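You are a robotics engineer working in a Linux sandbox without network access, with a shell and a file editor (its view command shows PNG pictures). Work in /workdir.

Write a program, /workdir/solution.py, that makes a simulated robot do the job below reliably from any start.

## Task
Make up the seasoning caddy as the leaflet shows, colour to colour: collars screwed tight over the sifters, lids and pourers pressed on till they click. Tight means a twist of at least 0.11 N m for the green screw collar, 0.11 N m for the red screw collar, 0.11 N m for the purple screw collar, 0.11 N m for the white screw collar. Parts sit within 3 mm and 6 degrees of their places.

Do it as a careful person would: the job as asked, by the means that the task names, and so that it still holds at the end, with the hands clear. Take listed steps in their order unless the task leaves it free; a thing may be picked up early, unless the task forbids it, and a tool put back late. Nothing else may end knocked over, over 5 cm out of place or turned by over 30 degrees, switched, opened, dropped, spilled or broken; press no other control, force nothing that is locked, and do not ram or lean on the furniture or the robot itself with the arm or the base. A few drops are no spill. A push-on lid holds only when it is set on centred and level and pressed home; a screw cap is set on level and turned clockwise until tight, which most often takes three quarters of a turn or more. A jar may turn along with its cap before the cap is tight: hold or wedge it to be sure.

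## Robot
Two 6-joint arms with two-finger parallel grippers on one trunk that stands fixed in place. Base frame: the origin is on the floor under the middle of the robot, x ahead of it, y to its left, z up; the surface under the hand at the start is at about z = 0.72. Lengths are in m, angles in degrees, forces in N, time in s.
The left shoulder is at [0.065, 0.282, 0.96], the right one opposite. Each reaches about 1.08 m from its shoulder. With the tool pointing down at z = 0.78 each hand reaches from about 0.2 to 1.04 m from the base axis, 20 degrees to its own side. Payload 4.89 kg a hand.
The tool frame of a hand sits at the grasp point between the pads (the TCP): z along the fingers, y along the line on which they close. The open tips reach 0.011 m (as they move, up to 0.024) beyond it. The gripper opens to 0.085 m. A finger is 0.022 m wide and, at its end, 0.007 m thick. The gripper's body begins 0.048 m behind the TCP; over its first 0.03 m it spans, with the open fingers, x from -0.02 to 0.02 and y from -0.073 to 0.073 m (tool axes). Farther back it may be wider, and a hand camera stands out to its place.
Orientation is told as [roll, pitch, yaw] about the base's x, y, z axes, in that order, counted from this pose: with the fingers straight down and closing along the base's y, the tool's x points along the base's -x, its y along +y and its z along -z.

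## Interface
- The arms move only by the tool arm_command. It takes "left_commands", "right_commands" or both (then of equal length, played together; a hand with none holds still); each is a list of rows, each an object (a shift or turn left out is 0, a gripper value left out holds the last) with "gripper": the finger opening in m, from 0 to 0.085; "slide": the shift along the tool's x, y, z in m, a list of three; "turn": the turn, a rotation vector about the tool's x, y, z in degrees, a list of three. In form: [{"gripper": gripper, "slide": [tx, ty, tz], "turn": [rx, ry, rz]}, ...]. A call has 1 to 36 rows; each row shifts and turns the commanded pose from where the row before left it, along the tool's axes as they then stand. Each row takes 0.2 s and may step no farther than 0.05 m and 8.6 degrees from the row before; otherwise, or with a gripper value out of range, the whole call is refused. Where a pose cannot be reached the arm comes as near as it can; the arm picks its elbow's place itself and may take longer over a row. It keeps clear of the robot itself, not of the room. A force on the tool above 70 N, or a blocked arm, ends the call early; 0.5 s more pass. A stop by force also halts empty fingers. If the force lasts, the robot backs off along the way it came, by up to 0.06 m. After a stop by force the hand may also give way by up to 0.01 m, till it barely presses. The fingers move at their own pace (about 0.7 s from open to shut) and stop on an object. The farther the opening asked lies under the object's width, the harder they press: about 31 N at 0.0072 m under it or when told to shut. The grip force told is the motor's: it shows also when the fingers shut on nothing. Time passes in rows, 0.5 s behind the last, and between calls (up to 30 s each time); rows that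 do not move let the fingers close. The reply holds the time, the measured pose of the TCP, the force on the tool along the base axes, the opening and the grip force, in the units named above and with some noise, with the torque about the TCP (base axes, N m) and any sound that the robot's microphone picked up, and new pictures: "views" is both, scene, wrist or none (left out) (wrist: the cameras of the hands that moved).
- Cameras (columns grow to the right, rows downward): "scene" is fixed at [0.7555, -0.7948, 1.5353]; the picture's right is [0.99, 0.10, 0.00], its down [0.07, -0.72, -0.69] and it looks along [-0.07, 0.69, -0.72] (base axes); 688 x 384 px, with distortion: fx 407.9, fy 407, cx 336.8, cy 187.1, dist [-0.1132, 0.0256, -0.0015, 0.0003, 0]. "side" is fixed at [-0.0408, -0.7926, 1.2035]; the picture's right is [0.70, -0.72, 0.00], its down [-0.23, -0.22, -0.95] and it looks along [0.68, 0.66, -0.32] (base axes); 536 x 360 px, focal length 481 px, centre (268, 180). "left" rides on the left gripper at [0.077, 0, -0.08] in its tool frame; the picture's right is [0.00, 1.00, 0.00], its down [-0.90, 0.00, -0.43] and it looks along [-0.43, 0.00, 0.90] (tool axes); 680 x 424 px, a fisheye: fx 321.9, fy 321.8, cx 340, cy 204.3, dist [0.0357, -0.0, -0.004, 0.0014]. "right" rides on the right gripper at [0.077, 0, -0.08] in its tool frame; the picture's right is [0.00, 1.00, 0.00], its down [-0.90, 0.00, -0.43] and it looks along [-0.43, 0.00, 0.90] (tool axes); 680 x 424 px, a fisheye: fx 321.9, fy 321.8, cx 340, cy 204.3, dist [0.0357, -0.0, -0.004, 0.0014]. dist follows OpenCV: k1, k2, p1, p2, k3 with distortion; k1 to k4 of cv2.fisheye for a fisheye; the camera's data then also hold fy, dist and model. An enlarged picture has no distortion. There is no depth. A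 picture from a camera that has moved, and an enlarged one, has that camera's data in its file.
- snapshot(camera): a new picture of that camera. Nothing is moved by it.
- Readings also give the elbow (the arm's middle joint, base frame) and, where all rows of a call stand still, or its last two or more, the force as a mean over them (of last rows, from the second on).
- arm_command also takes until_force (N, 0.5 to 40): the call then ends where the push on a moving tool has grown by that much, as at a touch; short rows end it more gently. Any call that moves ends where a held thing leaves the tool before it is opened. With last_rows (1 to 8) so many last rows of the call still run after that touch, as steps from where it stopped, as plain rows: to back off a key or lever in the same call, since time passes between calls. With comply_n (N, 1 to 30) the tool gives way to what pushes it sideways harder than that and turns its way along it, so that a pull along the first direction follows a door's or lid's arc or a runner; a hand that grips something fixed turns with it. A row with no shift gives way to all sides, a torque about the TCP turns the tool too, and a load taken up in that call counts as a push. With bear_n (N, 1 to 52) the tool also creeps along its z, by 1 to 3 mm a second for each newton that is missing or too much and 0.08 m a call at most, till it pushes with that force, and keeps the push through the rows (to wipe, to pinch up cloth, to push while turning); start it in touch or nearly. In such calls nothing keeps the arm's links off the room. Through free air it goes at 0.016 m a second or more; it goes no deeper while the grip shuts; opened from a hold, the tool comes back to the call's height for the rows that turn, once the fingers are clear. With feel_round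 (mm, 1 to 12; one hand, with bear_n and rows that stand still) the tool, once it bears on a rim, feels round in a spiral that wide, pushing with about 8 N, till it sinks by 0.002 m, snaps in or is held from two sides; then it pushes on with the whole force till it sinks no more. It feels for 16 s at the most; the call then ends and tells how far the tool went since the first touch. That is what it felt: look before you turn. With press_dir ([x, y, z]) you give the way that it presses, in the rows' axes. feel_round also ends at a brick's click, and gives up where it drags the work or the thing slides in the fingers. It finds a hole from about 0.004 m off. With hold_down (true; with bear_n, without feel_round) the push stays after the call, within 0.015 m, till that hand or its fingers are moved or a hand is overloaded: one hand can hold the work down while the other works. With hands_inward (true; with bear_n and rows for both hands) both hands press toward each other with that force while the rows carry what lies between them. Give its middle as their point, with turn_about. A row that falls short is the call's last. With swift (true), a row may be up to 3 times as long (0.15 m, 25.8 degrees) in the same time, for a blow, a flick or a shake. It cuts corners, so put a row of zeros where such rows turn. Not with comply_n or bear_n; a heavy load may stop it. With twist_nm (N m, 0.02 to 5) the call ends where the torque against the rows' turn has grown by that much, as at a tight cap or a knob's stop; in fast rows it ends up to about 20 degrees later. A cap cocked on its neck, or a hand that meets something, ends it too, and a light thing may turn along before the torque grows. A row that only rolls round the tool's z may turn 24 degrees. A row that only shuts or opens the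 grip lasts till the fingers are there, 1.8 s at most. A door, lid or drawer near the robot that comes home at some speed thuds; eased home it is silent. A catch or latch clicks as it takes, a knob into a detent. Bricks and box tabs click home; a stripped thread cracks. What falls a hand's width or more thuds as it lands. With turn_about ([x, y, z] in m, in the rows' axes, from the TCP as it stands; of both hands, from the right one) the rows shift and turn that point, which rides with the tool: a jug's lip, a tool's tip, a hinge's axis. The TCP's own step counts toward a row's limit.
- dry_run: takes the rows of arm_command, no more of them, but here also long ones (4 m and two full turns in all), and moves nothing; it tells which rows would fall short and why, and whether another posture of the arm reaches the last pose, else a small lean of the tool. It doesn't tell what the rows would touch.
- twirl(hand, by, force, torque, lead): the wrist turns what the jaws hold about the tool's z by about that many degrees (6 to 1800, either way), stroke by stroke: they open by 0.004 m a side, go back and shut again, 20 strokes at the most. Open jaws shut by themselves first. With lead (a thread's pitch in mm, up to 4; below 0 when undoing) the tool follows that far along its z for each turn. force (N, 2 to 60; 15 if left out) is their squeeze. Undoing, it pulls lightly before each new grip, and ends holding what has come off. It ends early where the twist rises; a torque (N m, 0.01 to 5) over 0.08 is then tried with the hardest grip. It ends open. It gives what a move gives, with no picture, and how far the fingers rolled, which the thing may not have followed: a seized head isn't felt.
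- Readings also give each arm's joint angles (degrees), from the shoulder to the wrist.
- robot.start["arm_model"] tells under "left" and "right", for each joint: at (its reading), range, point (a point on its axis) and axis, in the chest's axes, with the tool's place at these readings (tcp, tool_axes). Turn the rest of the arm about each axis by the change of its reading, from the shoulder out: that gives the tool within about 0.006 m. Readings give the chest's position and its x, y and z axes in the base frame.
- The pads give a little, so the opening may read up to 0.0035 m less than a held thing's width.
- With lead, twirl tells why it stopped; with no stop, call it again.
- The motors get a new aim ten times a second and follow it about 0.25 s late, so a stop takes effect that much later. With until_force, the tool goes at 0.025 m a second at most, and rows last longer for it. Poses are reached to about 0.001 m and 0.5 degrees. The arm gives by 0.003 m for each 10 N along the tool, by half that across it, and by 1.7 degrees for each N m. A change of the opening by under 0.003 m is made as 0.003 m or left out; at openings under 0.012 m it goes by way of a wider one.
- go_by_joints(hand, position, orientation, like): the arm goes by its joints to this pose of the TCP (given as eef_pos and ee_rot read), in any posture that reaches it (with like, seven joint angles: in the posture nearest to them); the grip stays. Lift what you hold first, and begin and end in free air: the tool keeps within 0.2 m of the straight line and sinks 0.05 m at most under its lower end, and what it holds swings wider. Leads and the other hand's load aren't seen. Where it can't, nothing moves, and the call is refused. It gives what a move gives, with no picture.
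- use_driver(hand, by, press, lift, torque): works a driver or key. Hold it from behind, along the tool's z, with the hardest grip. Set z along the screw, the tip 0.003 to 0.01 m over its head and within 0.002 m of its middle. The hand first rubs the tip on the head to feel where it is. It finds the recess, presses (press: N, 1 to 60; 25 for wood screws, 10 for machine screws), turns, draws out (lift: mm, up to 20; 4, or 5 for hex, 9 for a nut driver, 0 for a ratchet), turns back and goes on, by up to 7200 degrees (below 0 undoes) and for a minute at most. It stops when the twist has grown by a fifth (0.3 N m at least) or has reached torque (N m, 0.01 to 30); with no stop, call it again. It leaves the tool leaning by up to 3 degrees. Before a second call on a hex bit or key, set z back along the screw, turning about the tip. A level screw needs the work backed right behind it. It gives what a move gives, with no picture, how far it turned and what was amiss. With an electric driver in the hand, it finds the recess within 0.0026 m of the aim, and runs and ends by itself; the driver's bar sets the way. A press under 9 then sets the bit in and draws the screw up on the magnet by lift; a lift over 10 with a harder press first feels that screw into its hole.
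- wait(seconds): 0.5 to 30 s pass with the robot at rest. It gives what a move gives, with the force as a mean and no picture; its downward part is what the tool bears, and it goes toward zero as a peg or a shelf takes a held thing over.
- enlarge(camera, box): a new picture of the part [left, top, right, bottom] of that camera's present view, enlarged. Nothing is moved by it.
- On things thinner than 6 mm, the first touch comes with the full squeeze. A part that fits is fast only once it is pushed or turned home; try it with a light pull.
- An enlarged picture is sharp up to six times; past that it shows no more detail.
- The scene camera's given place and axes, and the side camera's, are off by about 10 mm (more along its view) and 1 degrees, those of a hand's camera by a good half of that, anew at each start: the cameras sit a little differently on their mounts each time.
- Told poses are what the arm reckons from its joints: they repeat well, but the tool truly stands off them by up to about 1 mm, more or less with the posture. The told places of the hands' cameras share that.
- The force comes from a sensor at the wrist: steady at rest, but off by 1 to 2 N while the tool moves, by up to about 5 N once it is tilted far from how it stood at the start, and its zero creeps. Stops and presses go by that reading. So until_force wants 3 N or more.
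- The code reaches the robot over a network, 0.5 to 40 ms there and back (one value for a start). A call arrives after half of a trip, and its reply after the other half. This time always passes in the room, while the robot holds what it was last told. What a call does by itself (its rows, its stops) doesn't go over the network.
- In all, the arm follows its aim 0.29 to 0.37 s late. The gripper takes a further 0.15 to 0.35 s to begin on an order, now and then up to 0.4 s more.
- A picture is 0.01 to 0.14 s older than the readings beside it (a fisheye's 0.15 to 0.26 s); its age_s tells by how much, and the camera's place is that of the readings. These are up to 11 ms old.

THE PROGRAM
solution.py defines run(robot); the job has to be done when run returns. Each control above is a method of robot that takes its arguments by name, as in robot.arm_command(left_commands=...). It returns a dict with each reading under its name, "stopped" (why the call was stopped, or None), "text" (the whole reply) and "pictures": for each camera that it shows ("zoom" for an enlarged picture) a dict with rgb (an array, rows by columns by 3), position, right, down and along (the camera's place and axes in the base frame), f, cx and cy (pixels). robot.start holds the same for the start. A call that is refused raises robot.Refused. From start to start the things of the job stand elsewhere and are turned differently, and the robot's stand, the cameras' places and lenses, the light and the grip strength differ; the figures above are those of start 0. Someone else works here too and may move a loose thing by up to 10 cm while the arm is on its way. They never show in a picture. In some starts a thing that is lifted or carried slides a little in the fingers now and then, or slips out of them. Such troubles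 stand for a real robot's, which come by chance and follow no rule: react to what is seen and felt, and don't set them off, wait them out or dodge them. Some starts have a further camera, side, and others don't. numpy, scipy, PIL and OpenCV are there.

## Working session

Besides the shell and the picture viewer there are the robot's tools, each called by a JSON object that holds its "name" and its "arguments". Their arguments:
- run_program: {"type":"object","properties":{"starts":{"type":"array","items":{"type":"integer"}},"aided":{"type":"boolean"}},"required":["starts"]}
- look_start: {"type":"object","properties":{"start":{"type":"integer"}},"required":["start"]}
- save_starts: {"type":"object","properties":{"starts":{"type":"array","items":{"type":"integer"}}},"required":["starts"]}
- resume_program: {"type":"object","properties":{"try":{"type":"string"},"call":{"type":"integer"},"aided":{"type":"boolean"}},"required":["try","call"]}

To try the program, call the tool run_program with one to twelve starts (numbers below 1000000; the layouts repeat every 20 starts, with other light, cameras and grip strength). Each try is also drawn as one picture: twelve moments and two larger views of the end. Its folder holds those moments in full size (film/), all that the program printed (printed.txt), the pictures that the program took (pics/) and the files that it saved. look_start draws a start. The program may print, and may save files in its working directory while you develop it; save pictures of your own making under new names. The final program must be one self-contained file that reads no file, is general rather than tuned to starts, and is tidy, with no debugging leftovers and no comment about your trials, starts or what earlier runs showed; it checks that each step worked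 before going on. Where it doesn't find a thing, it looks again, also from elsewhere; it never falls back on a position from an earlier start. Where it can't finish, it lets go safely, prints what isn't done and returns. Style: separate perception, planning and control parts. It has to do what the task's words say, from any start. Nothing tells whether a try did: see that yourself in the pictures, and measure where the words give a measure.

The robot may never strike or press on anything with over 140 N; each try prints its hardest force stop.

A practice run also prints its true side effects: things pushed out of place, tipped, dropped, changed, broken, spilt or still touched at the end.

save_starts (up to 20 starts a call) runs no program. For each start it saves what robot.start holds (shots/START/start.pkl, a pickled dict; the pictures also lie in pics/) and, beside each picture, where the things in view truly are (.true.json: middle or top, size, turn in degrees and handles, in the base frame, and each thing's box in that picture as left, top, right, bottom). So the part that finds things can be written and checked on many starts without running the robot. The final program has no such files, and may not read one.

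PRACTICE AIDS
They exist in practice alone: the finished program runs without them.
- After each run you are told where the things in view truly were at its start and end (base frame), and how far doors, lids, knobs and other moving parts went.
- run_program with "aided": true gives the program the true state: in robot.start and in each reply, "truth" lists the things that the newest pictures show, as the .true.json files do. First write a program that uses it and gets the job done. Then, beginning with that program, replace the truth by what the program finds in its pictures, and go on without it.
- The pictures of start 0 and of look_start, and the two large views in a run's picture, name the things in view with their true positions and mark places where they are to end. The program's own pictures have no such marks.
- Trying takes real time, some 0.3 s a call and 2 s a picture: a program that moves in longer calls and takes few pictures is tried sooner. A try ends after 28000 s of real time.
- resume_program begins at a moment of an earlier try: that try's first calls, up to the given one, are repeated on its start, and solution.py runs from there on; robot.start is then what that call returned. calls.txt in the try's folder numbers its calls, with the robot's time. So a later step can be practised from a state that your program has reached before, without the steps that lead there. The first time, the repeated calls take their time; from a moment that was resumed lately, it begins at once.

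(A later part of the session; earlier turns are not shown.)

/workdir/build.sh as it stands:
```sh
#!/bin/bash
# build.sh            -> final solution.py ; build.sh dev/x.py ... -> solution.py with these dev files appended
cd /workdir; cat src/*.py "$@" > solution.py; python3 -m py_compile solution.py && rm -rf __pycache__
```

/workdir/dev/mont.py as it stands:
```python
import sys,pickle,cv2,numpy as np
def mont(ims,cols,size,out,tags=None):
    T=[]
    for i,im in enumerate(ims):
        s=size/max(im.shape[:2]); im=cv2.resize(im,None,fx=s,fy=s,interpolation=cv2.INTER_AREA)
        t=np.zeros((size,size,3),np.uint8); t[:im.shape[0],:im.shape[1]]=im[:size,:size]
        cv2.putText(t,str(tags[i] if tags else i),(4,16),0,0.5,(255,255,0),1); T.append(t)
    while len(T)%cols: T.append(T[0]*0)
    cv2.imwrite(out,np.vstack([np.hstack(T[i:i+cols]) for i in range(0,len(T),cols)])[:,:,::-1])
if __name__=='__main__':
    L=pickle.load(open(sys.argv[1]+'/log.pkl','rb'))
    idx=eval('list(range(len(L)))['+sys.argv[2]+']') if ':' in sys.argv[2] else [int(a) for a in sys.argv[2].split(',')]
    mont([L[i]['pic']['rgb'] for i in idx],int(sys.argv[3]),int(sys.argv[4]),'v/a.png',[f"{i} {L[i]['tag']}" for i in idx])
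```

```bash
cd /workdir && cat src/65_cell.py src/70_look.py src/75_handle.py
```

```text
# ======================================================================================================================
# Control: both arms in the scene
# ======================================================================================================================

SURVEY_HEIGHT = TABLE + 0.36
PARKING = {"right": (0.42, -0.60), "left": (0.38, 0.64)}


class Cell:
    """The two arms and the scene that they share. One arm works at a time while the other waits at its side."""

    def __init__(self, robot):
        readings = dict(robot.start)
        self.arms = [Arm(robot, hand, readings) for hand in PARKING]
        self.scene = None
        self.twist = 0.0  # the turn of the wrist to prefer, so that a new attempt comes from another side

    @property
    def worker(self):
        """The arm that assembles; the other one only brings parts within its reach."""
        return self.arms[0]

    def park(self, arm):
        spot = hand_pose((*PARKING[arm.hand], SURVEY_HEIGHT), 0)
        if pose_gap(arm.pose, spot)[0] > 0.01:
            self.follow(arm, spot)

    def make_way_for(self, arm):
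        for other in self.arms:
            if other is not arm:
                self.park(other)

    def follow(self, arm, target):
        if self.scene is None:
            arm.rise(target.p[2])
            arm.move(target)
            return
        path = plan_path(self.scene, arm.chain, arm.pose, target, arm.body())
        if path is None:
            raise Setback(f"no clear way for the {arm.hand} arm")
        for pose in path:
            arm.move(pose, pace=0.7 if arm.held else 1.0)

    def travel(self, arm, target):
        self.make_way_for(arm)
        self.follow(arm, target)

    def choose(self, arm, poses, body, ignored):
        """The best of the tool poses that the arm has room and reach for, or None."""
        for pose in roomiest(self.scene, arm.chain, poses, body, ignored, self.twist)[:8]:
            self.make_way_for(arm)
            path = plan_path(self.scene, arm.chain, arm.pose, pose, body)
            if path and arm.can_follow(path):
                return pose
        return None


# ======================================================================================================================
# The job: looking
# ======================================================================================================================

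SURVEY_ROWS = (0.42, 0.59, 0.76)
SURVEY_COLUMNS = {"right": (-0.5, -0.3, -0.1), "left": (0.28, 0.09)}
SURVEY_SHIFTS = ((0.03, 0.08), (-0.04, -0.07))


def tour(cell, arm, shift):
    """Pictures of this arm's side of the table from high up."""
    views = []
    for index, y in enumerate(SURVEY_COLUMNS[arm.hand]):
        for x in SURVEY_ROWS[::(-1) ** index]:
            spot = hand_pose((x + shift[0], y + shift[1], SURVEY_HEIGHT), 0)
            if cell.scene is None or cell.scene.room_for(arm.chain, [spot], arm.body()) > 0.02:
                cell.travel(arm, spot)
                views.append(arm.look_below())
    return views


def caddy_views(cell, arm, caddy, swing):
    """Pictures of the whole caddy with the hand turned either way, and with it shifted to either side."""
    cell.make_way_for(arm)
    views = []
    for twist, aside in ((-swing, 0), (0, -0.11), (0, 0.11), (swing, 0)):
        yaw = arm.chain.bearing(caddy.p) + twist
        outward = caddy.p + turn("z", yaw) @ (-0.04, aside, 0) - arm.chain.base
        outward *= min(1.0, 0.78 / np.hypot(*outward[:2]))
        arm.move(hand_pose((*(arm.chain.base + outward)[:2], TABLE + 0.31), yaw))
        views.append(arm.look(caddy_edges().placed(caddy).points))
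    return views


def calibrate_from_afar(cell, arm, caddy):
    """Learns how the arm's camera sits on its mount. Returns the views used and the caddy's pose as they show it."""
    for swing in np.radians((85, 70, 100)):
        views = caddy_views(cell, arm, caddy, swing)
        error, fitted, quality = exact_mount(views, *rough_mount(views, caddy))
        if quality > 0.7:
            arm.mount_error = error
            return views, fitted
        caddy = search_caddy(views[-2:])[0]
    raise Stuck(f"the {arm.hand} camera does not show the caddy clearly")


def calibrate_from_near(cell, far_views):
    """Refines the mount of the worker's camera with views of the empty caddy from as near as it will see the parts."""
    arm, scene = cell.worker, cell.scene
    views = []
    for yaw in arm.chain.bearing(scene.caddy.p) + np.radians((150, 75, 0, -75, -150)):
        spot = hand_pose(scene.caddy.p + UP * 0.1, yaw)
        if scene.room_for(arm.chain, [spot], arm.body()) > 0.015:
            cell.travel(arm, spot)
            views.append(arm.look(caddy_edges().placed(scene.caddy).points))
    error, caddy, quality = exact_mount(far_views + views, arm.mount_error, scene.caddy)
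    if quality > 0.65:
        arm.mount_error, scene.caddy = error, caddy


def first_survey(cell):
    """Finds the caddy, calibrates both cameras on it, and finds the leaflet and the parts."""
    views = [view for arm in cell.arms[::-1] for view in tour(cell, arm, (0, 0))]
    caddy, _ = search_caddy(views)
    cell.arms.sort(key=lambda arm: np.linalg.norm(arm.chain.base - caddy.p))
    far_views, caddy = calibrate_from_afar(cell, cell.worker, caddy)
    calibrate_from_afar(cell, cell.arms[1], caddy)
    errors = {arm.hand: arm.mount_error for arm in cell.arms}
    views = [view.calibrated(errors[view.hand]) for view in views]
    leaflet, quality = find_leaflet(views, caddy)
    if quality < 0.3:
        raise Stuck("the leaflet, which the arms have to keep clear of, is not to be seen")
    cell.scene = Scene(caddy, leaflet)
    cell.scene.take_in(detect(views, WORK_AREA, STEPS, cell.scene.ruled_out))
    cell.scene.mark_spots(*bare_table(views, WORK_AREA))
    calibrate_from_near(cell, far_views)


def survey_again(cell, shift):
    views = [view for arm in cell.arms[::-1] for view in tour(cell, arm, shift)]
    cell.scene.take_in(detect(views, WORK_AREA, STEPS, cell.scene.ruled_out))


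def views_round(cell, point):
    """Pictures of the table round a point from a few places above it."""
    arm = min(cell.arms, key=lambda arm: max(np.hypot(*(point - arm.chain.base)[:2]), 0.75))
    body = arm.body()
    views = []
    for angle in np.radians((0, 120, 240)):
        eye = point[:2] + 0.07 * turn("z", angle)[:2, 0]
        yaw = arm.chain.bearing(eye)
        outward = turn("z", yaw)[:2, 0]
        wanted = np.hypot(*(eye - arm.chain.base[:2])) + CAMERA_IN_TOOL.p[0]
        for reach in np.clip(wanted, 0.42, 0.82) - np.arange(0, 0.25, 0.04):
            spot = hand_pose((*(arm.chain.base[:2] + reach * outward), TABLE + 0.27), yaw)
            if cell.scene.room_for(arm.chain, [spot], body) > 0.02:
                cell.travel(arm, spot)
                views.append(arm.look_below().without(arm.load()))
                break
    return views


def look_round(cell, point):
    """Takes anew what lies near a point."""
    views = views_round(cell, point)
    if views:
        cell.scene.take_in(detect(views, around(point, 0.17), STEPS, cell.scene.ruled_out))


def find(cell, kind, colour):
    """The loose part for this place; the whole table is looked over again if none is known."""
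    for shift in SURVEY_SHIFTS:
        if cell.scene.likeliest(kind, colour) is None:
            survey_again(cell, shift)
    thing = cell.scene.likeliest(kind, colour)
    if thing is None:
        raise Stuck(f"no {kind} for the {colour} place is to be seen")
    return thing


def find_caddy(cell):
    """Looks for the caddy in the neighbourhood of where it was."""
    scene = cell.scene
    views = views_round(cell, scene.caddy.p)
    rough, _ = match_caddy(views, around(scene.caddy.p, 0.3), scene.caddy.yaw + np.radians(np.arange(-60, 61, 4)), 0.004)
    rough, _ = match_caddy(views, around(rough.p, 0.19), rough.yaw + np.radians(np.arange(-4, 5)), 0.002)
    hiding = [Thing(kind, colour, rough @ pose) for (kind, colour), pose in scene.seated.items()]
    caddy, quality = fit_caddy([view.without(hiding) for view in views], rough)
    if quality > 0.6:
        scene.caddy = caddy


def track_caddy(scene, arm):
    """Takes the caddy's pose anew from where the hand is."""
    view = arm.look(caddy_edges().placed(scene.caddy).points)
    hiding = [scene.seated_thing(*key) for key in scene.seated] + scene.loose + arm.load()
    caddy, quality = fit_caddy([view.without(hiding)], scene.caddy)
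    if quality < 0.6:
        raise CaddyMoved("the caddy is not where it was")
    scene.caddy = caddy


def confirm(arm, thing):
    """Takes a loose part's pose anew from where the hand is."""
    view = arm.look(thing.outline())
    fitted = fit_on_table(thing, [view], (0.003, 0.002, 0.0015, 0.001, 0.0007, 0.0005), ring_of_starts(0.004))
    if fitted.score < least_fit(thing) or not looks_like(fitted, view):
        raise Missing(thing)
    thing.pose = fitted.pose


def seen_in_hand(arm):
    """Takes anew how the held part sits in the fingers. Returns whether the picture shows that."""
    part = arm.held
    if not arm.gripping():
        raise Setback(f"the {part} is not in the fingers")
    pose, quality = fit_in_hand(part, arm.look(arm.pose.to_world(part.outline())))
    if quality > least_fit(part):
        part.pose = pose
    return quality > least_fit(part)


def check_hold(arm):
    if not seen_in_hand(arm):
        raise BadHold(f"the {arm.held} has shifted in the fingers")


def measure_seated(scene, arm, kind, colour):
    """Takes anew where in the caddy a seated part stands, by its top. Returns whether it is seen there."""
    thing = scene.seated_thing(kind, colour)
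    top = POURER_CAP if kind == "pourer" else thing.shape.height
    view = arm.look(thing.pose.to_world(contour_edges(False, top, thing.shape.radius).points)).without(arm.load())
    fitted = fit_seated(thing, view, above=-1 if kind in ("lid", "pourer") else top - 0.007)
    if fitted.score > least_fit(thing):
        scene.seated[kind, colour] = scene.caddy.inverse() @ fitted.pose
    return fitted.score > least_fit(thing)


def jar_skew(scene, arm, colour):
    """How far a seated jar is turned from square in its pocket, by its label; None if that is not seen."""
    jar = scene.seated_thing("jar", colour)
    hiding = [scene.seated_thing(*key) for key in scene.seated if key != ("jar", colour) and key[1] == colour]
    fitted = fit_seated(jar, arm.look(jar.outline()).without(hiding), above=CADDY_HEIGHT - POCKET_FLOOR)
    return wrap(fitted.pose.yaw - scene.caddy.yaw, np.pi / 2) if fitted.score > 0.4 else None


# ======================================================================================================================
# The job: picking up and putting down
# ======================================================================================================================

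def take(cell, arm, thing, grasp):
    """Looks at the part from close by, lowers the open fingers round it, grips it and lifts it a little."""
    grip = grasp.inverse() @ thing.pose
    width = grip_width(thing)
    above = UP * (thing.outline()[:, 2].max() + 0.055 - grasp.p[2])
    arm.set_opening(width + 2 * FINGER_GAP)
    cell.travel(arm, grasp.shifted(above))
    confirm(arm, thing)
    grasp = thing.pose @ grip.inverse()
    arm.move(grasp.shifted(above - UP * 0.02))
    if arm.feel_toward(grasp, 5):
        raise Missing(thing)
    confirm(arm, thing)
    arm.move(thing.pose @ grip.inverse())
    arm.set_opening(width - 0.009)
    if not width - 0.0055 < arm.opening < width + 0.002:
        arm.set_opening(width + 2 * FINGER_GAP)
        raise Missing(thing)
    grip = arm.pose.inverse() @ thing.pose
    arm.held = thing.at(grip.shifted((0, -grip.p[1], 0)))
    cell.scene.loose.remove(thing)
    arm.rise(arm.pose.p[2] + 0.015)
    check_hold(arm)


def let_go(arm):
    """Opens the fingers just clear of the part and draws them up over it."""
    part, = arm.load()
    arm.set_opening(grip_width(part) + 2 * FINGER_GAP)
    arm.held = None
    arm.rise(part.outline()[:, 2].max() + 0.055)
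    return part


def put_down(cell, arm, attitude):
    """Sets the held part on a free spot of the table in this attitude, turned so that the worker can go on with it."""
    scene, part, worker = cell.scene, arm.held, cell.worker

    def handy(thing):
        return not thing.lying or roomiest(scene, worker.chain, lying_grasps(thing, STANDING_UP_LEANS), open_hand(thing), [])

    for spot in free_spots(scene, {arm.chain, worker.chain}):
        rests = [part.resting(spot, turn("z", angle) @ attitude) for angle in np.radians(np.arange(0, 360, 20))]
        tool = cell.choose(arm, [rest.pose @ part.pose.inverse() for rest in rests if handy(rest)], open_hand(part), [])
        if tool:
            break
    else:
        raise Setback(f"no room to put the {part} down")
    rest = tool @ part.pose
    cell.travel(arm, tool.shifted(UP * 0.04))
    if seen_in_hand(arm):
        tool = rest @ part.pose.inverse()
    arm.move(tool.shifted(UP * 0.02))
    arm.feel_toward(tool.shifted(-UP * 0.004), 4, row=0.003)
    if not arm.gripping() or arm.pose.p[2] > tool.p[2] + 0.015:
        raise Setback(f"the {part} did not come down on the table")
    scene.take_in([part.resting(let_go(arm).middle[:2], rest.R)])


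def bring(cell, thing):
    """Moves a part a step nearer to standing where the worker can take it from straight above."""
    for (grasps, attitude), arm in itertools.product(ways_to_bring(thing), cell.arms):
        grasp = cell.choose(arm, grasps, open_hand(thing), [thing])
        if grasp:
            take(cell, arm, thing, grasp)
            put_down(cell, arm, attitude)
            return
    raise Missing(thing)


def pick_up(cell, kind, colour):
    """Ends with the part for this place held upright in the worker's hand."""
    for _ in range(4):
        thing = find(cell, kind, colour)
        grasps = [] if thing.lying else upright_grasps(thing, 0)
        grasp = cell.choose(cell.worker, grasps, open_hand(thing), [thing])
        if grasp:
            take(cell, cell.worker, thing, grasp)
            return
        bring(cell, thing)
    raise Setback(f"the {thing} cannot be brought within reach")
```

```bash
cd /workdir && cat src/80_seat.py src/90_job.py; cat dev/hook.py dev/e8.py dev/tr.sh dev/t7.py dev/st.py dev/show.py; nproc; free -g
```

```text
# ======================================================================================================================
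# The job: putting the parts in their places
# ======================================================================================================================

TIGHTENING_TORQUE = 0.25  # N m; a good margin over the twist that counts as tight
TWIRL_OPENING = 0.07
PRESSING_FORCE = 35
CLICK = re.compile("snap|click")
PRESSING_OPENINGS = {"collar": 0.029, "lid": 0.016, "pourer": 0.014}  # puts the fingertips on the part's flat top


def screwing_hand():
    """Points over the room that the hand sweeps as it screws."""
    points = hand_points(TWIRL_OPENING)
    return np.concatenate([points @ turn("z", angle).T for angle in np.radians((-90, -45, 0, 45, 90))])


def line_up(cell, colour):
    """Brings the held part level and exactly over its place, just short of touching. Returns the pose to end in."""
    arm, scene = cell.worker, cell.scene
    part = arm.held
    goal = scene.place_of(part.kind, colour)
    options = [goal.nudged((0, 0, 0, 0, 0, angle)) @ part.pose.inverse() for angle in fitting_turns(part)]
    tool = cell.choose(arm, options, screwing_hand() if part.kind == "collar" else open_hand(part), [colour])
    if tool is None:
        raise BadHold(f"no room to set the {part} in its place")
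    turned = goal.inverse() @ tool @ part.pose
    rim = TABLE + CADDY_HEIGHT
    if part.kind in BASE_OF:
        rim = scene.seated_thing(BASE_OF[part.kind], colour).outline()[:, 2].max()

    def tool_at(foot):
        end = scene.place_of(part.kind, colour) @ turned
        return end.shifted(UP * (foot - end.p[2])) @ part.pose.inverse()

    cell.travel(arm, tool_at(max(rim + 0.09, CARRY_HEIGHT + 0.01)))
    track_caddy(scene, arm)
    arm.move(tool_at(rim + 0.055))
    check_hold(arm)
    if part.kind in BASE_OF and not measure_seated(scene, arm, BASE_OF[part.kind], colour):
        raise Setback(f"the place for the {part} is not seen clearly")
    arm.move(tool_at(rim + 0.007), pace=0.5)
    check_hold(arm)
    arm.move(tool_at(rim + 0.004))
    return tool_at(scene.place_of(part.kind, colour).p[2])


def set_on(cell, colour, force, highest):
    """Lowers the held part onto its place until it touches, which has to be at most this high over its seat."""
    arm = cell.worker
    end = line_up(cell, colour)
    touched = arm.feel_toward(end.shifted(-UP * 0.004), force, row=0.002)
    if not (touched and arm.gripping() and arm.pose.p[2] - end.p[2] < highest):
        raise Setback(f"the {arm.held} did not go into its place")


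def note_seated(cell, colour):
    """Notes the held part as seated where it is now."""
    scene = cell.scene
    part, = cell.worker.load()
    seat = Pose.flat(*part.pose.p[:2], scene.place_of(part.kind, colour).p[2], part.pose.yaw)
    scene.seated[part.kind, colour] = scene.caddy.inverse() @ seat


def over_seated(cell, kind, colour, body, twist):
    """A tool pose with which to come down on the middle of a seated part's top."""
    thing = cell.scene.seated_thing(kind, colour)
    top = thing.pose.p + UP * ((POURER_CAP if kind == "pourer" else thing.shape.height) + fingertip(0.02))
    poses = [hand_pose(top, yaw) for yaw in np.radians(np.arange(0, 360, 20))]
    ranked = roomiest(cell.scene, cell.worker.chain, poses, body, [colour], twist)
    if not ranked:
        raise Setback(f"no room over the {thing}")
    return ranked[0]


def check_seated(cell, kind, colour):
    """Makes sure by eye that a part is in its place, from other sides too if the first look does not show it."""
    arm, scene = cell.worker, cell.scene
    if measure_seated(scene, arm, kind, colour):
        return
    for twist in np.radians((80, -80, 0)):
        cell.travel(arm, over_seated(cell, kind, colour, arm.body(), twist).shifted(UP * 0.09))
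        track_caddy(scene, arm)
        if measure_seated(scene, arm, kind, colour):
            return
    thing = scene.seated_thing(kind, colour)
    del scene.seated[kind, colour]
    raise Missing(thing)


def press_top(cell, kind, colour, force):
    """Presses on a seated part with the fingertips. Returns how far its top stands above where it should."""
    arm = cell.worker
    opening = PRESSING_OPENINGS[kind]
    tool = over_seated(cell, kind, colour, hand_points(opening), arm.pose.yaw - arm.chain.bearing(arm.pose.p))
    tool = tool.shifted(UP * (fingertip(opening) - fingertip(0.02)))
    arm.set_opening(opening)
    arm.move(tool.shifted(UP * (arm.pose.p[2] - tool.p[2])))
    arm.move(tool.shifted(UP * 0.014))
    arm.feel_toward(tool.shifted(-UP * 0.004), 4, row=0.002)
    if force > 4:
        arm.feel_toward(tool.shifted(-UP * 0.022), force, row=0.001)
    proud = arm.pose.p[2] - tool.p[2]
    arm.rise(tool.p[2] + 0.05)
    return proud


def seat_loosely(cell, colour):
    """Stands a jar or cruet in its pocket, or lays a sifter in its jar's mouth."""
    kind = cell.worker.held.kind
    set_on(cell, colour, *((4, 0.002) if kind == "sifter" else (6, 0.004)))
    note_seated(cell, colour)
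    let_go(cell.worker)
    check_seated(cell, kind, colour)


def press_on(cell, colour):
    """Presses a lid or pourer on until it clicks: first in the grip, then harder with the fingertips."""
    arm = cell.worker
    part = arm.held
    arm.heard = ""
    set_on(cell, colour, 4, 0.0035 if part.kind == "lid" else 0.008)
    note_seated(cell, colour)
    arm.feel_toward(arm.aim.shifted(-UP * 0.013), 15, row=0.001)
    let_go(arm)
    check_seated(cell, part.kind, colour)
    if not CLICK.search(arm.heard):
        proud = press_top(cell, part.kind, colour, PRESSING_FORCE)
        if not CLICK.search(arm.heard) and proud > 0.0005:
            take_off(cell, part.kind, colour)
            raise Setback(f"the {part} did not click")


def round_seated(cell, kind, colour, raised=0.0):
    """Brings the open fingers down round a seated part, upright and with room to screw. Returns that part."""
    arm = cell.worker
    thing = cell.scene.seated_thing(kind, colour)
    thing.pose = thing.pose.shifted(UP * raised)
    body = screwing_hand() if kind == "collar" else open_hand(thing)
    twist = arm.pose.yaw - arm.chain.bearing(arm.pose.p)
    grasps = roomiest(cell.scene, arm.chain, upright_grasps(thing, 0), body, [colour], twist)
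    if not grasps:
        raise Setback(f"no room for the fingers round the {thing}")
    arm.set_opening(grip_width(thing) + 2 * FINGER_GAP)
    arm.move(grasps[0].shifted(UP * (arm.pose.p[2] - grasps[0].p[2])))
    if arm.feel_toward(grasps[0], 5):
        raise Setback(f"the fingers do not go round the {thing}")
    return thing


def take_off(cell, kind, colour, raised=0.0):
    """Takes a part that sits badly off its base again."""
    arm = cell.worker
    thing = round_seated(cell, kind, colour, raised)
    if kind == "collar":
        arm.twirl(-1080, TIGHTENING_TORQUE * 4)
    arm.set_opening(grip_width(thing) - 0.009)
    del cell.scene.seated[kind, colour]
    arm.held = thing.at(upright_grasps(thing, 0)[0].inverse() @ thing.pose)


def square_up(cell, colour):
    """Turns a jar back by its collar where tightening has left it askew in its pocket."""
    arm = cell.worker
    for _ in range(3):
        skew = jar_skew(cell.scene, arm, colour)
        if skew is None or abs(skew) < np.radians(2):
            return
        collar = round_seated(cell, "collar", colour)
        arm.set_opening(grip_width(collar) - 0.009)
        arm.move(Pose(arm.aim.p, turn("z", -skew) @ arm.aim.R), pace=0.1)
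        arm.held = collar.at(arm.pose.inverse() @ collar.pose)
        let_go(arm)


def screw_on(cell, colour):
    """Sets a collar on its jar's thread and screws it down until the twist is reached and it sits at full depth."""
    arm, scene = cell.worker, cell.scene
    set_on(cell, colour, 4, THREAD_TRAVEL + 0.003)
    note_seated(cell, colour)
    scene.seated["collar", colour].p[:2] = scene.seated["sifter", colour].p[:2]
    arm.set_opening(grip_width(arm.held) + 2 * FINGER_GAP)
    arm.held = None
    proud = THREAD_TRAVEL
    for _ in range(3):
        collar = round_seated(cell, "collar", colour, proud)
        tight = arm.twirl(1260, TIGHTENING_TORQUE)
        arm.rise(collar.outline()[:, 2].max() + 0.055)
        proud = press_top(cell, "collar", colour, 4)
        if tight and proud < 0.0015:
            check_seated(cell, "collar", colour)
            square_up(cell, colour)
            return
    take_off(cell, "collar", colour, proud)
    raise Setback(f"the {colour} collar did not screw down")


SEATING = {"jar": seat_loosely, "sifter": seat_loosely, "collar": screw_on,
           "lid": press_on, "cruet": seat_loosely, "pourer": press_on}


# ======================================================================================================================
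# The job: its steps in order, and what to do when one fails
# ======================================================================================================================

PLACES = [(kind, colour) for kind in STEPS for colour in SHAPES["jar" if kind == "sifter" else kind].colours]
ATTEMPT_TWISTS = np.radians((0, 0, 60, -60, 30, -30, 100, -100))


def back_off(arm):
    arm.rise(min(arm.pose.p[2] + 0.06, TABLE + 0.26))


def lay_aside(cell, arm):
    """Puts the held part down in the attitude that it is nearest to."""
    part, = arm.load()
    heading = np.arctan2(part.pose.R[1, 2], part.pose.R[0, 2])
    put_down(cell, arm, lying_pose(0, 0, heading).R if part.lying else turn("z", part.pose.yaw))


def recover(cell, setback):
    """Gets the hands clear, and what is known of the scene in line with what is there."""
    places = []
    if isinstance(setback, Missing):
        cell.scene.write_off(setback.thing)
        places.append(setback.thing.middle)
    for arm in cell.arms:
        if arm.held and not arm.gripping():
            places.append(arm.load()[0].middle)
            arm.held = None
        back_off(arm)
    if isinstance(setback, CaddyMoved):
        find_caddy(cell)
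    for arm in cell.arms:
        if arm.held and (isinstance(setback, BadHold) or arm is not cell.worker or arm.held.pose.R[2, 2] > -0.97):
            lay_aside(cell, arm)
    for place in places:
        look_round(cell, place)


def fill(cell, kind, colour):
    """Gets one part into its place, in as many attempts as there are sides to come from."""
    setback = None
    for cell.twist in ATTEMPT_TWISTS:
        try:
            if setback:
                recover(cell, setback)
            if cell.worker.held is None:
                pick_up(cell, kind, colour)
            SEATING[kind](cell, colour)
            return
        except Setback as trouble:
            setback = trouble
            print(f"Trying again: {setback}.")
    cell.scene.seated.pop((kind, colour), None)
    raise Stuck(setback)


def withdraw(cell):
    """Puts down whatever is still held and takes both hands out of the way."""
    for arm in cell.arms:
        try:
            back_off(arm)
            if arm.held and arm.gripping():
                lay_aside(cell, arm)
            arm.held = None
            cell.park(arm)
        except (Setback, arm.robot.Refused) as trouble:
            print(f"The {arm.hand} arm could not withdraw: {trouble}.")


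def run(robot):
    cell = Cell(robot)
    try:
        first_survey(cell)
        for kind, colour in PLACES:
            fill(cell, kind, colour)
    except (Stuck, Setback, robot.Refused) as trouble:
        print(f"Giving up: {trouble}.")
    withdraw(cell)
    left = [f"{kind} ({colour})" for kind, colour in PLACES if cell.scene is None or (kind, colour) not in cell.scene.seated]
    print("Not done: " + ", ".join(left) + "." if left else "The caddy is made up.")


# ---- dev hook
import pickle, time, sys, traceback, os
LOG = []
np.set_printoptions(suppress=True, linewidth=200)
def mm(v): return (np.asarray(v) * 1000).round(1).tolist()
def deg(R): return Rotation.from_matrix(R).as_rotvec(degrees=True).round(1).tolist()
_OUT = open('trace.txt', 'w')
def tr(*a): print(*a, file=_OUT, flush=True)
_pic = Arm.picture
def _picture(self, box):
    v = _pic(self, box)
    f = sys._getframe(2)
    LOG.append(dict(tag=f.f_code.co_name, hand=self.hand, jpg=cv2.imencode('.jpg', v.rgb, [1, 96])[1], f=v.focus, c=v.centre,
                    told=(v.told.p, v.told.R), tool=(v.tool.p, v.tool.R), opening=v.opening, err=self.mount_error, t=self.readings['time_s']))
    return v
Arm.picture = _picture
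_call = Arm.call
def _c(self, name, **k):
    r = _call(self, name, **k)
    extra = [t for t in r['text'].split('\n') if not t.startswith(('left_', 'right_', 'chest', 'time_s')) and 'joints allow' not in t]
    opts = {a: b for a, b in k.items() if not a.endswith('_commands')}
    if extra or (opts and list(opts) != ['until_force']):
        tr('   ', r['time_s'], name, opts, mm(self.pose.p), 'F', r[self.hand + '_force'], 'T', r[self.hand + '_ft_torque'], 'w', r[self.hand + '_gripper_width'], [e.replace('the force on the tool changed by as much as was asked','UF').split('; the commanded pose')[0][:400] for e in extra])
    return r
Arm.call = _c
def _wrap(name, show):
    f = globals()[name]
    def g(*a, **k):
        r = f(*a, **k)
        if sys._getframe(1).f_code.co_name not in ('detect',): show(r, *a, **k)
        return r
    globals()[name] = g
def _note(kind, pose): LOG[-1].setdefault('fit', []).append((kind, pose.p, pose.R))
def _s1(r, thing, views, *a): _note(thing.kind, r.pose); tr(' pic', len(LOG) - 1, 'table', thing, mm(r.pose.p), 'd', mm(r.pose.p - thing.pose.p)[:2], deg(r.pose.R @ thing.pose.R.T)[2], 'q', round(r.score, 2))
def _s2(r, thing, view, *a, **k): _note(thing.kind, r.pose); tr(' pic', len(LOG) - 1, 'top', thing, mm(r.pose.p), 'd', mm(r.pose.p - thing.pose.p)[:2], deg(r.pose.R @ thing.pose.R.T)[2], 'q', round(r.score, 2))
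def _s3(r, thing, view): grip = thing.pose; _note(thing.kind, view.tool @ r[0]); tr(' pic', len(LOG) - 1, 'hand', thing, mm(r[0].p), 'd', mm(r[0].p - grip.p), deg(r[0].R @ grip.R.T), 'q', round(r[1], 2), 'w', view.opening)
def _s4(r, views, guess): _note('caddy', r[0]); tr(' pic', len(LOG) - 1, 'caddy', mm(r[0].p)[:2], 'd', mm(r[0].p - guess.p)[:2], deg(r[0].R @ guess.R.T)[2], 'q', round(r[1], 2))
def _s5(r, *a): tr('calibrate', mm(r[0][:3]), np.degrees(r[0][3:]).round(2), mm(r[1].p), round(np.degrees(r[1].yaw), 2), 'q', round(r[2], 2))
_wrap('fit_on_table', _s1); _wrap('fit_seated', _s2); _wrap('fit_in_hand', _s3); _wrap('fit_caddy', _s4); _wrap('exact_mount', _s5); _wrap('find_leaflet', lambda r, *a: tr('leaflet', mm(r[0].p), round(np.degrees(r[0].yaw), 1), 'q', round(r[1], 2)))
def dump(): pickle.dump(LOG, open('views.pkl', 'wb'))
def truth(job, word=''):
    r = job.worker.robot.snapshot(camera='scene')
    for t in r.get('truth', []):
        if word in t['name']: tr('  TRUE', t['name'], mm(t['centre']), t['yaw'], t['tilt'], mm(t['foot_top_z']))
def save_state(job, name):
    """For resume_program: prints the number of calls by the time."""
    S = dict(arms=[{k: v for k, v in a.__dict__.items() if k not in ('robot', 'readings')} for a in job.arms],
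             job={k: v for k, v in job.__dict__.items() if k not in ('arms', 'worker')}, worker=job.worker.hand)
    def plain(o):
        if isinstance(o, (Pose, Thing, Scene, Kinematics, Plan)): return ('@', type(o).__name__, plain(o.__dict__))
        if isinstance(o, dict): return {k: plain(v) for k, v in o.items()}
        if isinstance(o, list): return [plain(v) for v in o]
        if isinstance(o, tuple): return tuple(plain(v) for v in o)
        return o
    pickle.dump(plain(S), open(name + '.pkl', 'wb')); tr('STATE', name, job.worker.readings['time_s'])
def load_state(robot, path):
    def back(o):
        if isinstance(o, tuple) and len(o) == 3 and isinstance(o[0], str) and o[0] == '@':
            x = object.__new__(globals()[o[1]]); x.__dict__.update(back(o[2])); return x
        if isinstance(o, dict): return {k: back(v) for k, v in o.items()}
        if isinstance(o, list): return [back(v) for v in o]
        if isinstance(o, tuple): return tuple(back(v) for v in o)
        return o
    S = back(pickle.load(open(path, 'rb'))); job = object.__new__(Cell); job.__dict__.update(S['job']); job.arms = []
    readings = dict(robot.wait(seconds=0.5))
    for d in S['arms']:
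        a = object.__new__(Arm); a.__dict__.update(d); a.robot = robot; a.readings = readings; a.aim = a.pose; a.heard = ''; job.arms.append(a)
    job.arms.sort(key=lambda a: a.hand != S['worker'])
    return job
def _step(name):
    f = globals()[name]
    def g(cell, *a, **k):
        tr('#', cell.worker.readings['time_s'], name, *[x.hand if isinstance(x, Arm) else (mm(x.p), round(np.degrees(x.yaw)), 'lean', round(np.degrees(np.arcsin(x.R[2, 0])))) if isinstance(x, Pose) else mm(x) if isinstance(x, np.ndarray) and x.ndim == 1 else '' if isinstance(x, np.ndarray) else x for x in a])
        r = f(cell, *a, **k)
        if name in ('first_survey', 'survey_again', 'look_round'): tr('  loose', len(cell.scene.loose), [f"{t}{'(l)' * int(t.lying)} {t.middle[0]:.3f} {t.middle[1]:.3f} {t.score:.2f}" for t in cell.scene.loose])
        if name == 'press_top': tr('  proud', mm(r))
        if name == 'fill' and a[1] in ('green', 'yellow') or name == 'first_survey': save_state(cell, 's_' + (a[0] if a else 'survey'))
        return r
    globals()[name] = g
for _n in ('fill', 'take', 'put_down', 'recover', 'look_round', 'survey_again', 'first_survey', 'find_caddy', 'press_top', 'take_off', 'square_up', 'withdraw'): _step(_n)
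_run = run
def run(robot):
    try: _run(robot)
    except Exception: traceback.print_exc()
    dump()
def go_on(robot, path):
    try:
        cell = load_state(robot, '/workdir/runs/' + path)
        for k, c in PLACES:
            if (k, c) not in cell.scene.seated: fill(cell, k, c)
        withdraw(cell)
    except Exception: traceback.print_exc()
    dump()
PLACES[:] = [p for p in PLACES if p[0] in ('cruet', 'pourer')]
#!/bin/bash
# tr.sh RUN... : short digest of runs
for r in "$@"; do echo "== $r $(tail -1 $r/calls.txt | cut -d' ' -f1-2)"; grep -E "^calibrate|^leaflet" $r/trace.txt | awk '{printf "%s ", $NF}'; grep -m1 -oP "^  loose \d+" $r/trace.txt; grep -E "^# .* (recover|survey_again|find_caddy|take_off)" $r/trace.txt | cut -c1-140
echo "relays $(grep -c '^# .* put_down' $r/trace.txt) snaps $(grep -c 'heard: snap' $r/trace.txt) proud $(grep '^  proud' $r/trace.txt | awk '{printf "%s ", $2}') other sounds: $(grep -oP "heard: [^']*" $r/trace.txt | grep -v 'heard: snap$' | sort | uniq -c | tr '\n' ';')"; done
# t7.py RUN...: detection on the first survey
from st import *
import sol
def survey(run):
    if '005' in run:
        L,V=load(run); E,p,R=pickle.load(open(run+'/cal.pkl','rb'))
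        return [v.calibrated(E[v.hand]) for v,e in zip(V,L) if e['tag']=='survey'],Pose(p,R)
    L,get=views(run); err={e['hand']:e['err'] for e in L if e['err'] is not None}
    V=[get(i).calibrated(err[e['hand']]) for i,e in enumerate(L[:15])]
    return V,fit_caddy(V,search_caddy(V)[0])[0]
if __name__=='__main__':
  for run in sys.argv[1:]:
    V,c=survey(run); t=time.time(); sc=Scene(c,find_leaflet(V,c)[0]); D=detect(V,WORK_AREA,STEPS,sc.ruled_out)
    want=['sifter']*4+[f'{c} {k}' for k in SHAPES if k!='sifter' for c in SHAPES[k].colours]; extra=[]; low=[]
    for d in D:
        if str(d) in want: want.remove(str(d)); low.append((str(d),round(float(d.score),2)))
        else: extra.append((str(d),round(float(d.score),2),d.middle[:2].round(3).tolist()))
    sc.take_in(D); sc.mark_spots(*bare_table(V,WORK_AREA))
    print(run[5:],'missing',want,'extra',extra,'low',low[-2:],'spots',len(sc.spots),round(time.time()-t,1))
from show import *
np.set_printoptions(suppress=True,linewidth=220)
def state(path):
    G=globals()
    def back(o):
        if isinstance(o, tuple) and len(o) == 3 and isinstance(o[0], str) and o[0] == '@':
            x = object.__new__(G[o[1]]); x.__dict__.update(back(o[2])); return x
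        if isinstance(o, dict): return {k: back(v) for k, v in o.items()}
        if isinstance(o, list): return [back(v) for v in o]
        if isinstance(o, tuple): return tuple(back(v) for v in o)
        return o
    S=back(pickle.load(open(path,'rb'))); return S['job']['scene'],{a['hand']:a['chain'] for a in S['arms']}
def mm(v): return (np.asarray(v)*1000).round(1).tolist()
def leaflet_box(P):
    w=LEAFLET_HALF_WIDTH; t=np.array([np.tan(LEAFLET_LEAN),0,1])*LEAFLET_HEIGHT
    return Edges.joined([line_edges((0,-w,0),(0,w,0),60)]+[line_edges((0,s*w,0),t+(0,s*w,0),40) for s in (-1,1)]+[line_edges(t+(0,-w,0),t+(0,w,0),60)]+[line_edges((0,s*w,0),(LEAFLET_DEPTH,s*w,0),20) for s in (-1,1)]+[line_edges((LEAFLET_DEPTH,-.5,0),(LEAFLET_DEPTH,.5,0),60)]).placed(P)
# show.py RUN idx cols size [raw]: pictures of a run with the fitted edges
from sol import *
def views(run):
    L=pickle.load(open(run+'/views.pkl','rb')); 
    def get(i):
        e=L[i]; R=e['told'][1]
        pic=dict(rgb=cv2.imdecode(e['jpg'],1),f=e['f'],cx=e['c'][0],cy=e['c'][1],position=e['told'][0],right=R[:,0],down=R[:,1],along=R[:,2])
        v=View(pic,e['hand'],Pose(*e['tool']),e['opening'])
        return v if e['err'] is None else v.calibrated(e['err'])
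    return L,get
if __name__=='__main__':
    L,get=views(sys.argv[1])
    idx=eval('list(range(len(L)))['+sys.argv[2]+']') if ':' in sys.argv[2] else [int(a) for a in sys.argv[2].split(',')]
    ims=[]; idx=[i for i in idx if i<len(L)]
    for i in idx:
        v=get(i); im=v.rgb.copy()
        if len(sys.argv)<6:
            for kind,p,R in L[i].get('fit',[]):
                im=overlay(v,caddy_edges().placed(Pose(p,R)) if kind=='caddy' else part_edges(kind,Pose(p,R),v),im)
        ims.append(im)
    mont(ims,int(sys.argv[3]),int(sys.argv[4]),'v/a.png',[f"{i} {L[i]['tag']}" for i in idx])
2
               total        used        free      shared  buff/cache   available
Mem:               3           0           3           0           0           3
Swap:              0           0           0
```

```bash
cd /workdir && ./build.sh dev/hook.py dev/e8.py && cat dev/sol.py && ls runs
```

```text
import glob,pickle,time,sys
exec(''.join(open(f).read() for f in sorted(glob.glob('/workdir/src/*.py'))))
from mont import mont
def rpy(r,p,y): return Rotation.from_euler('xyz',[r,p,y],degrees=True).as_matrix()@np.diag([-1.,1,-1])
def load(run):
    L=pickle.load(open(run+'/log.pkl','rb'))
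    return L,[View(e['pic'],e['hand'],Pose(np.array(e['state'][e['hand']+'_eef_pos']),rpy(*e['state'][e['hand']+'_ee_rot'])),e['state'][e['hand']+'_gripper_width']) for e in L]
def overlay(v,edges,im=None,col=(0,255,255)):
    im=v.rgb.copy() if im is None else im
    u=v.project(edges.points); ok=(edges.weights>0)&v.sees(u[None])[0]
    for a in u[ok]: cv2.circle(im,tuple(np.round(a*16).astype(int)),22,col,-1,cv2.LINE_AA,4)
    return im
002_start1
003_start1
004_start1
005_start0
005_start1
005_start2
005_start3
005_start4
005_start5
005_start6
005_start7
005_start8
005_start9
006_start0
007_start0
008_start0
009_start0
010_start0
011_start0
012_start0
013_start0
014_start2
015_start2
016_start0
017_start0
018_start0
019_start0
020_start0
021_start0
021_start13
021_start16
021_start2
```

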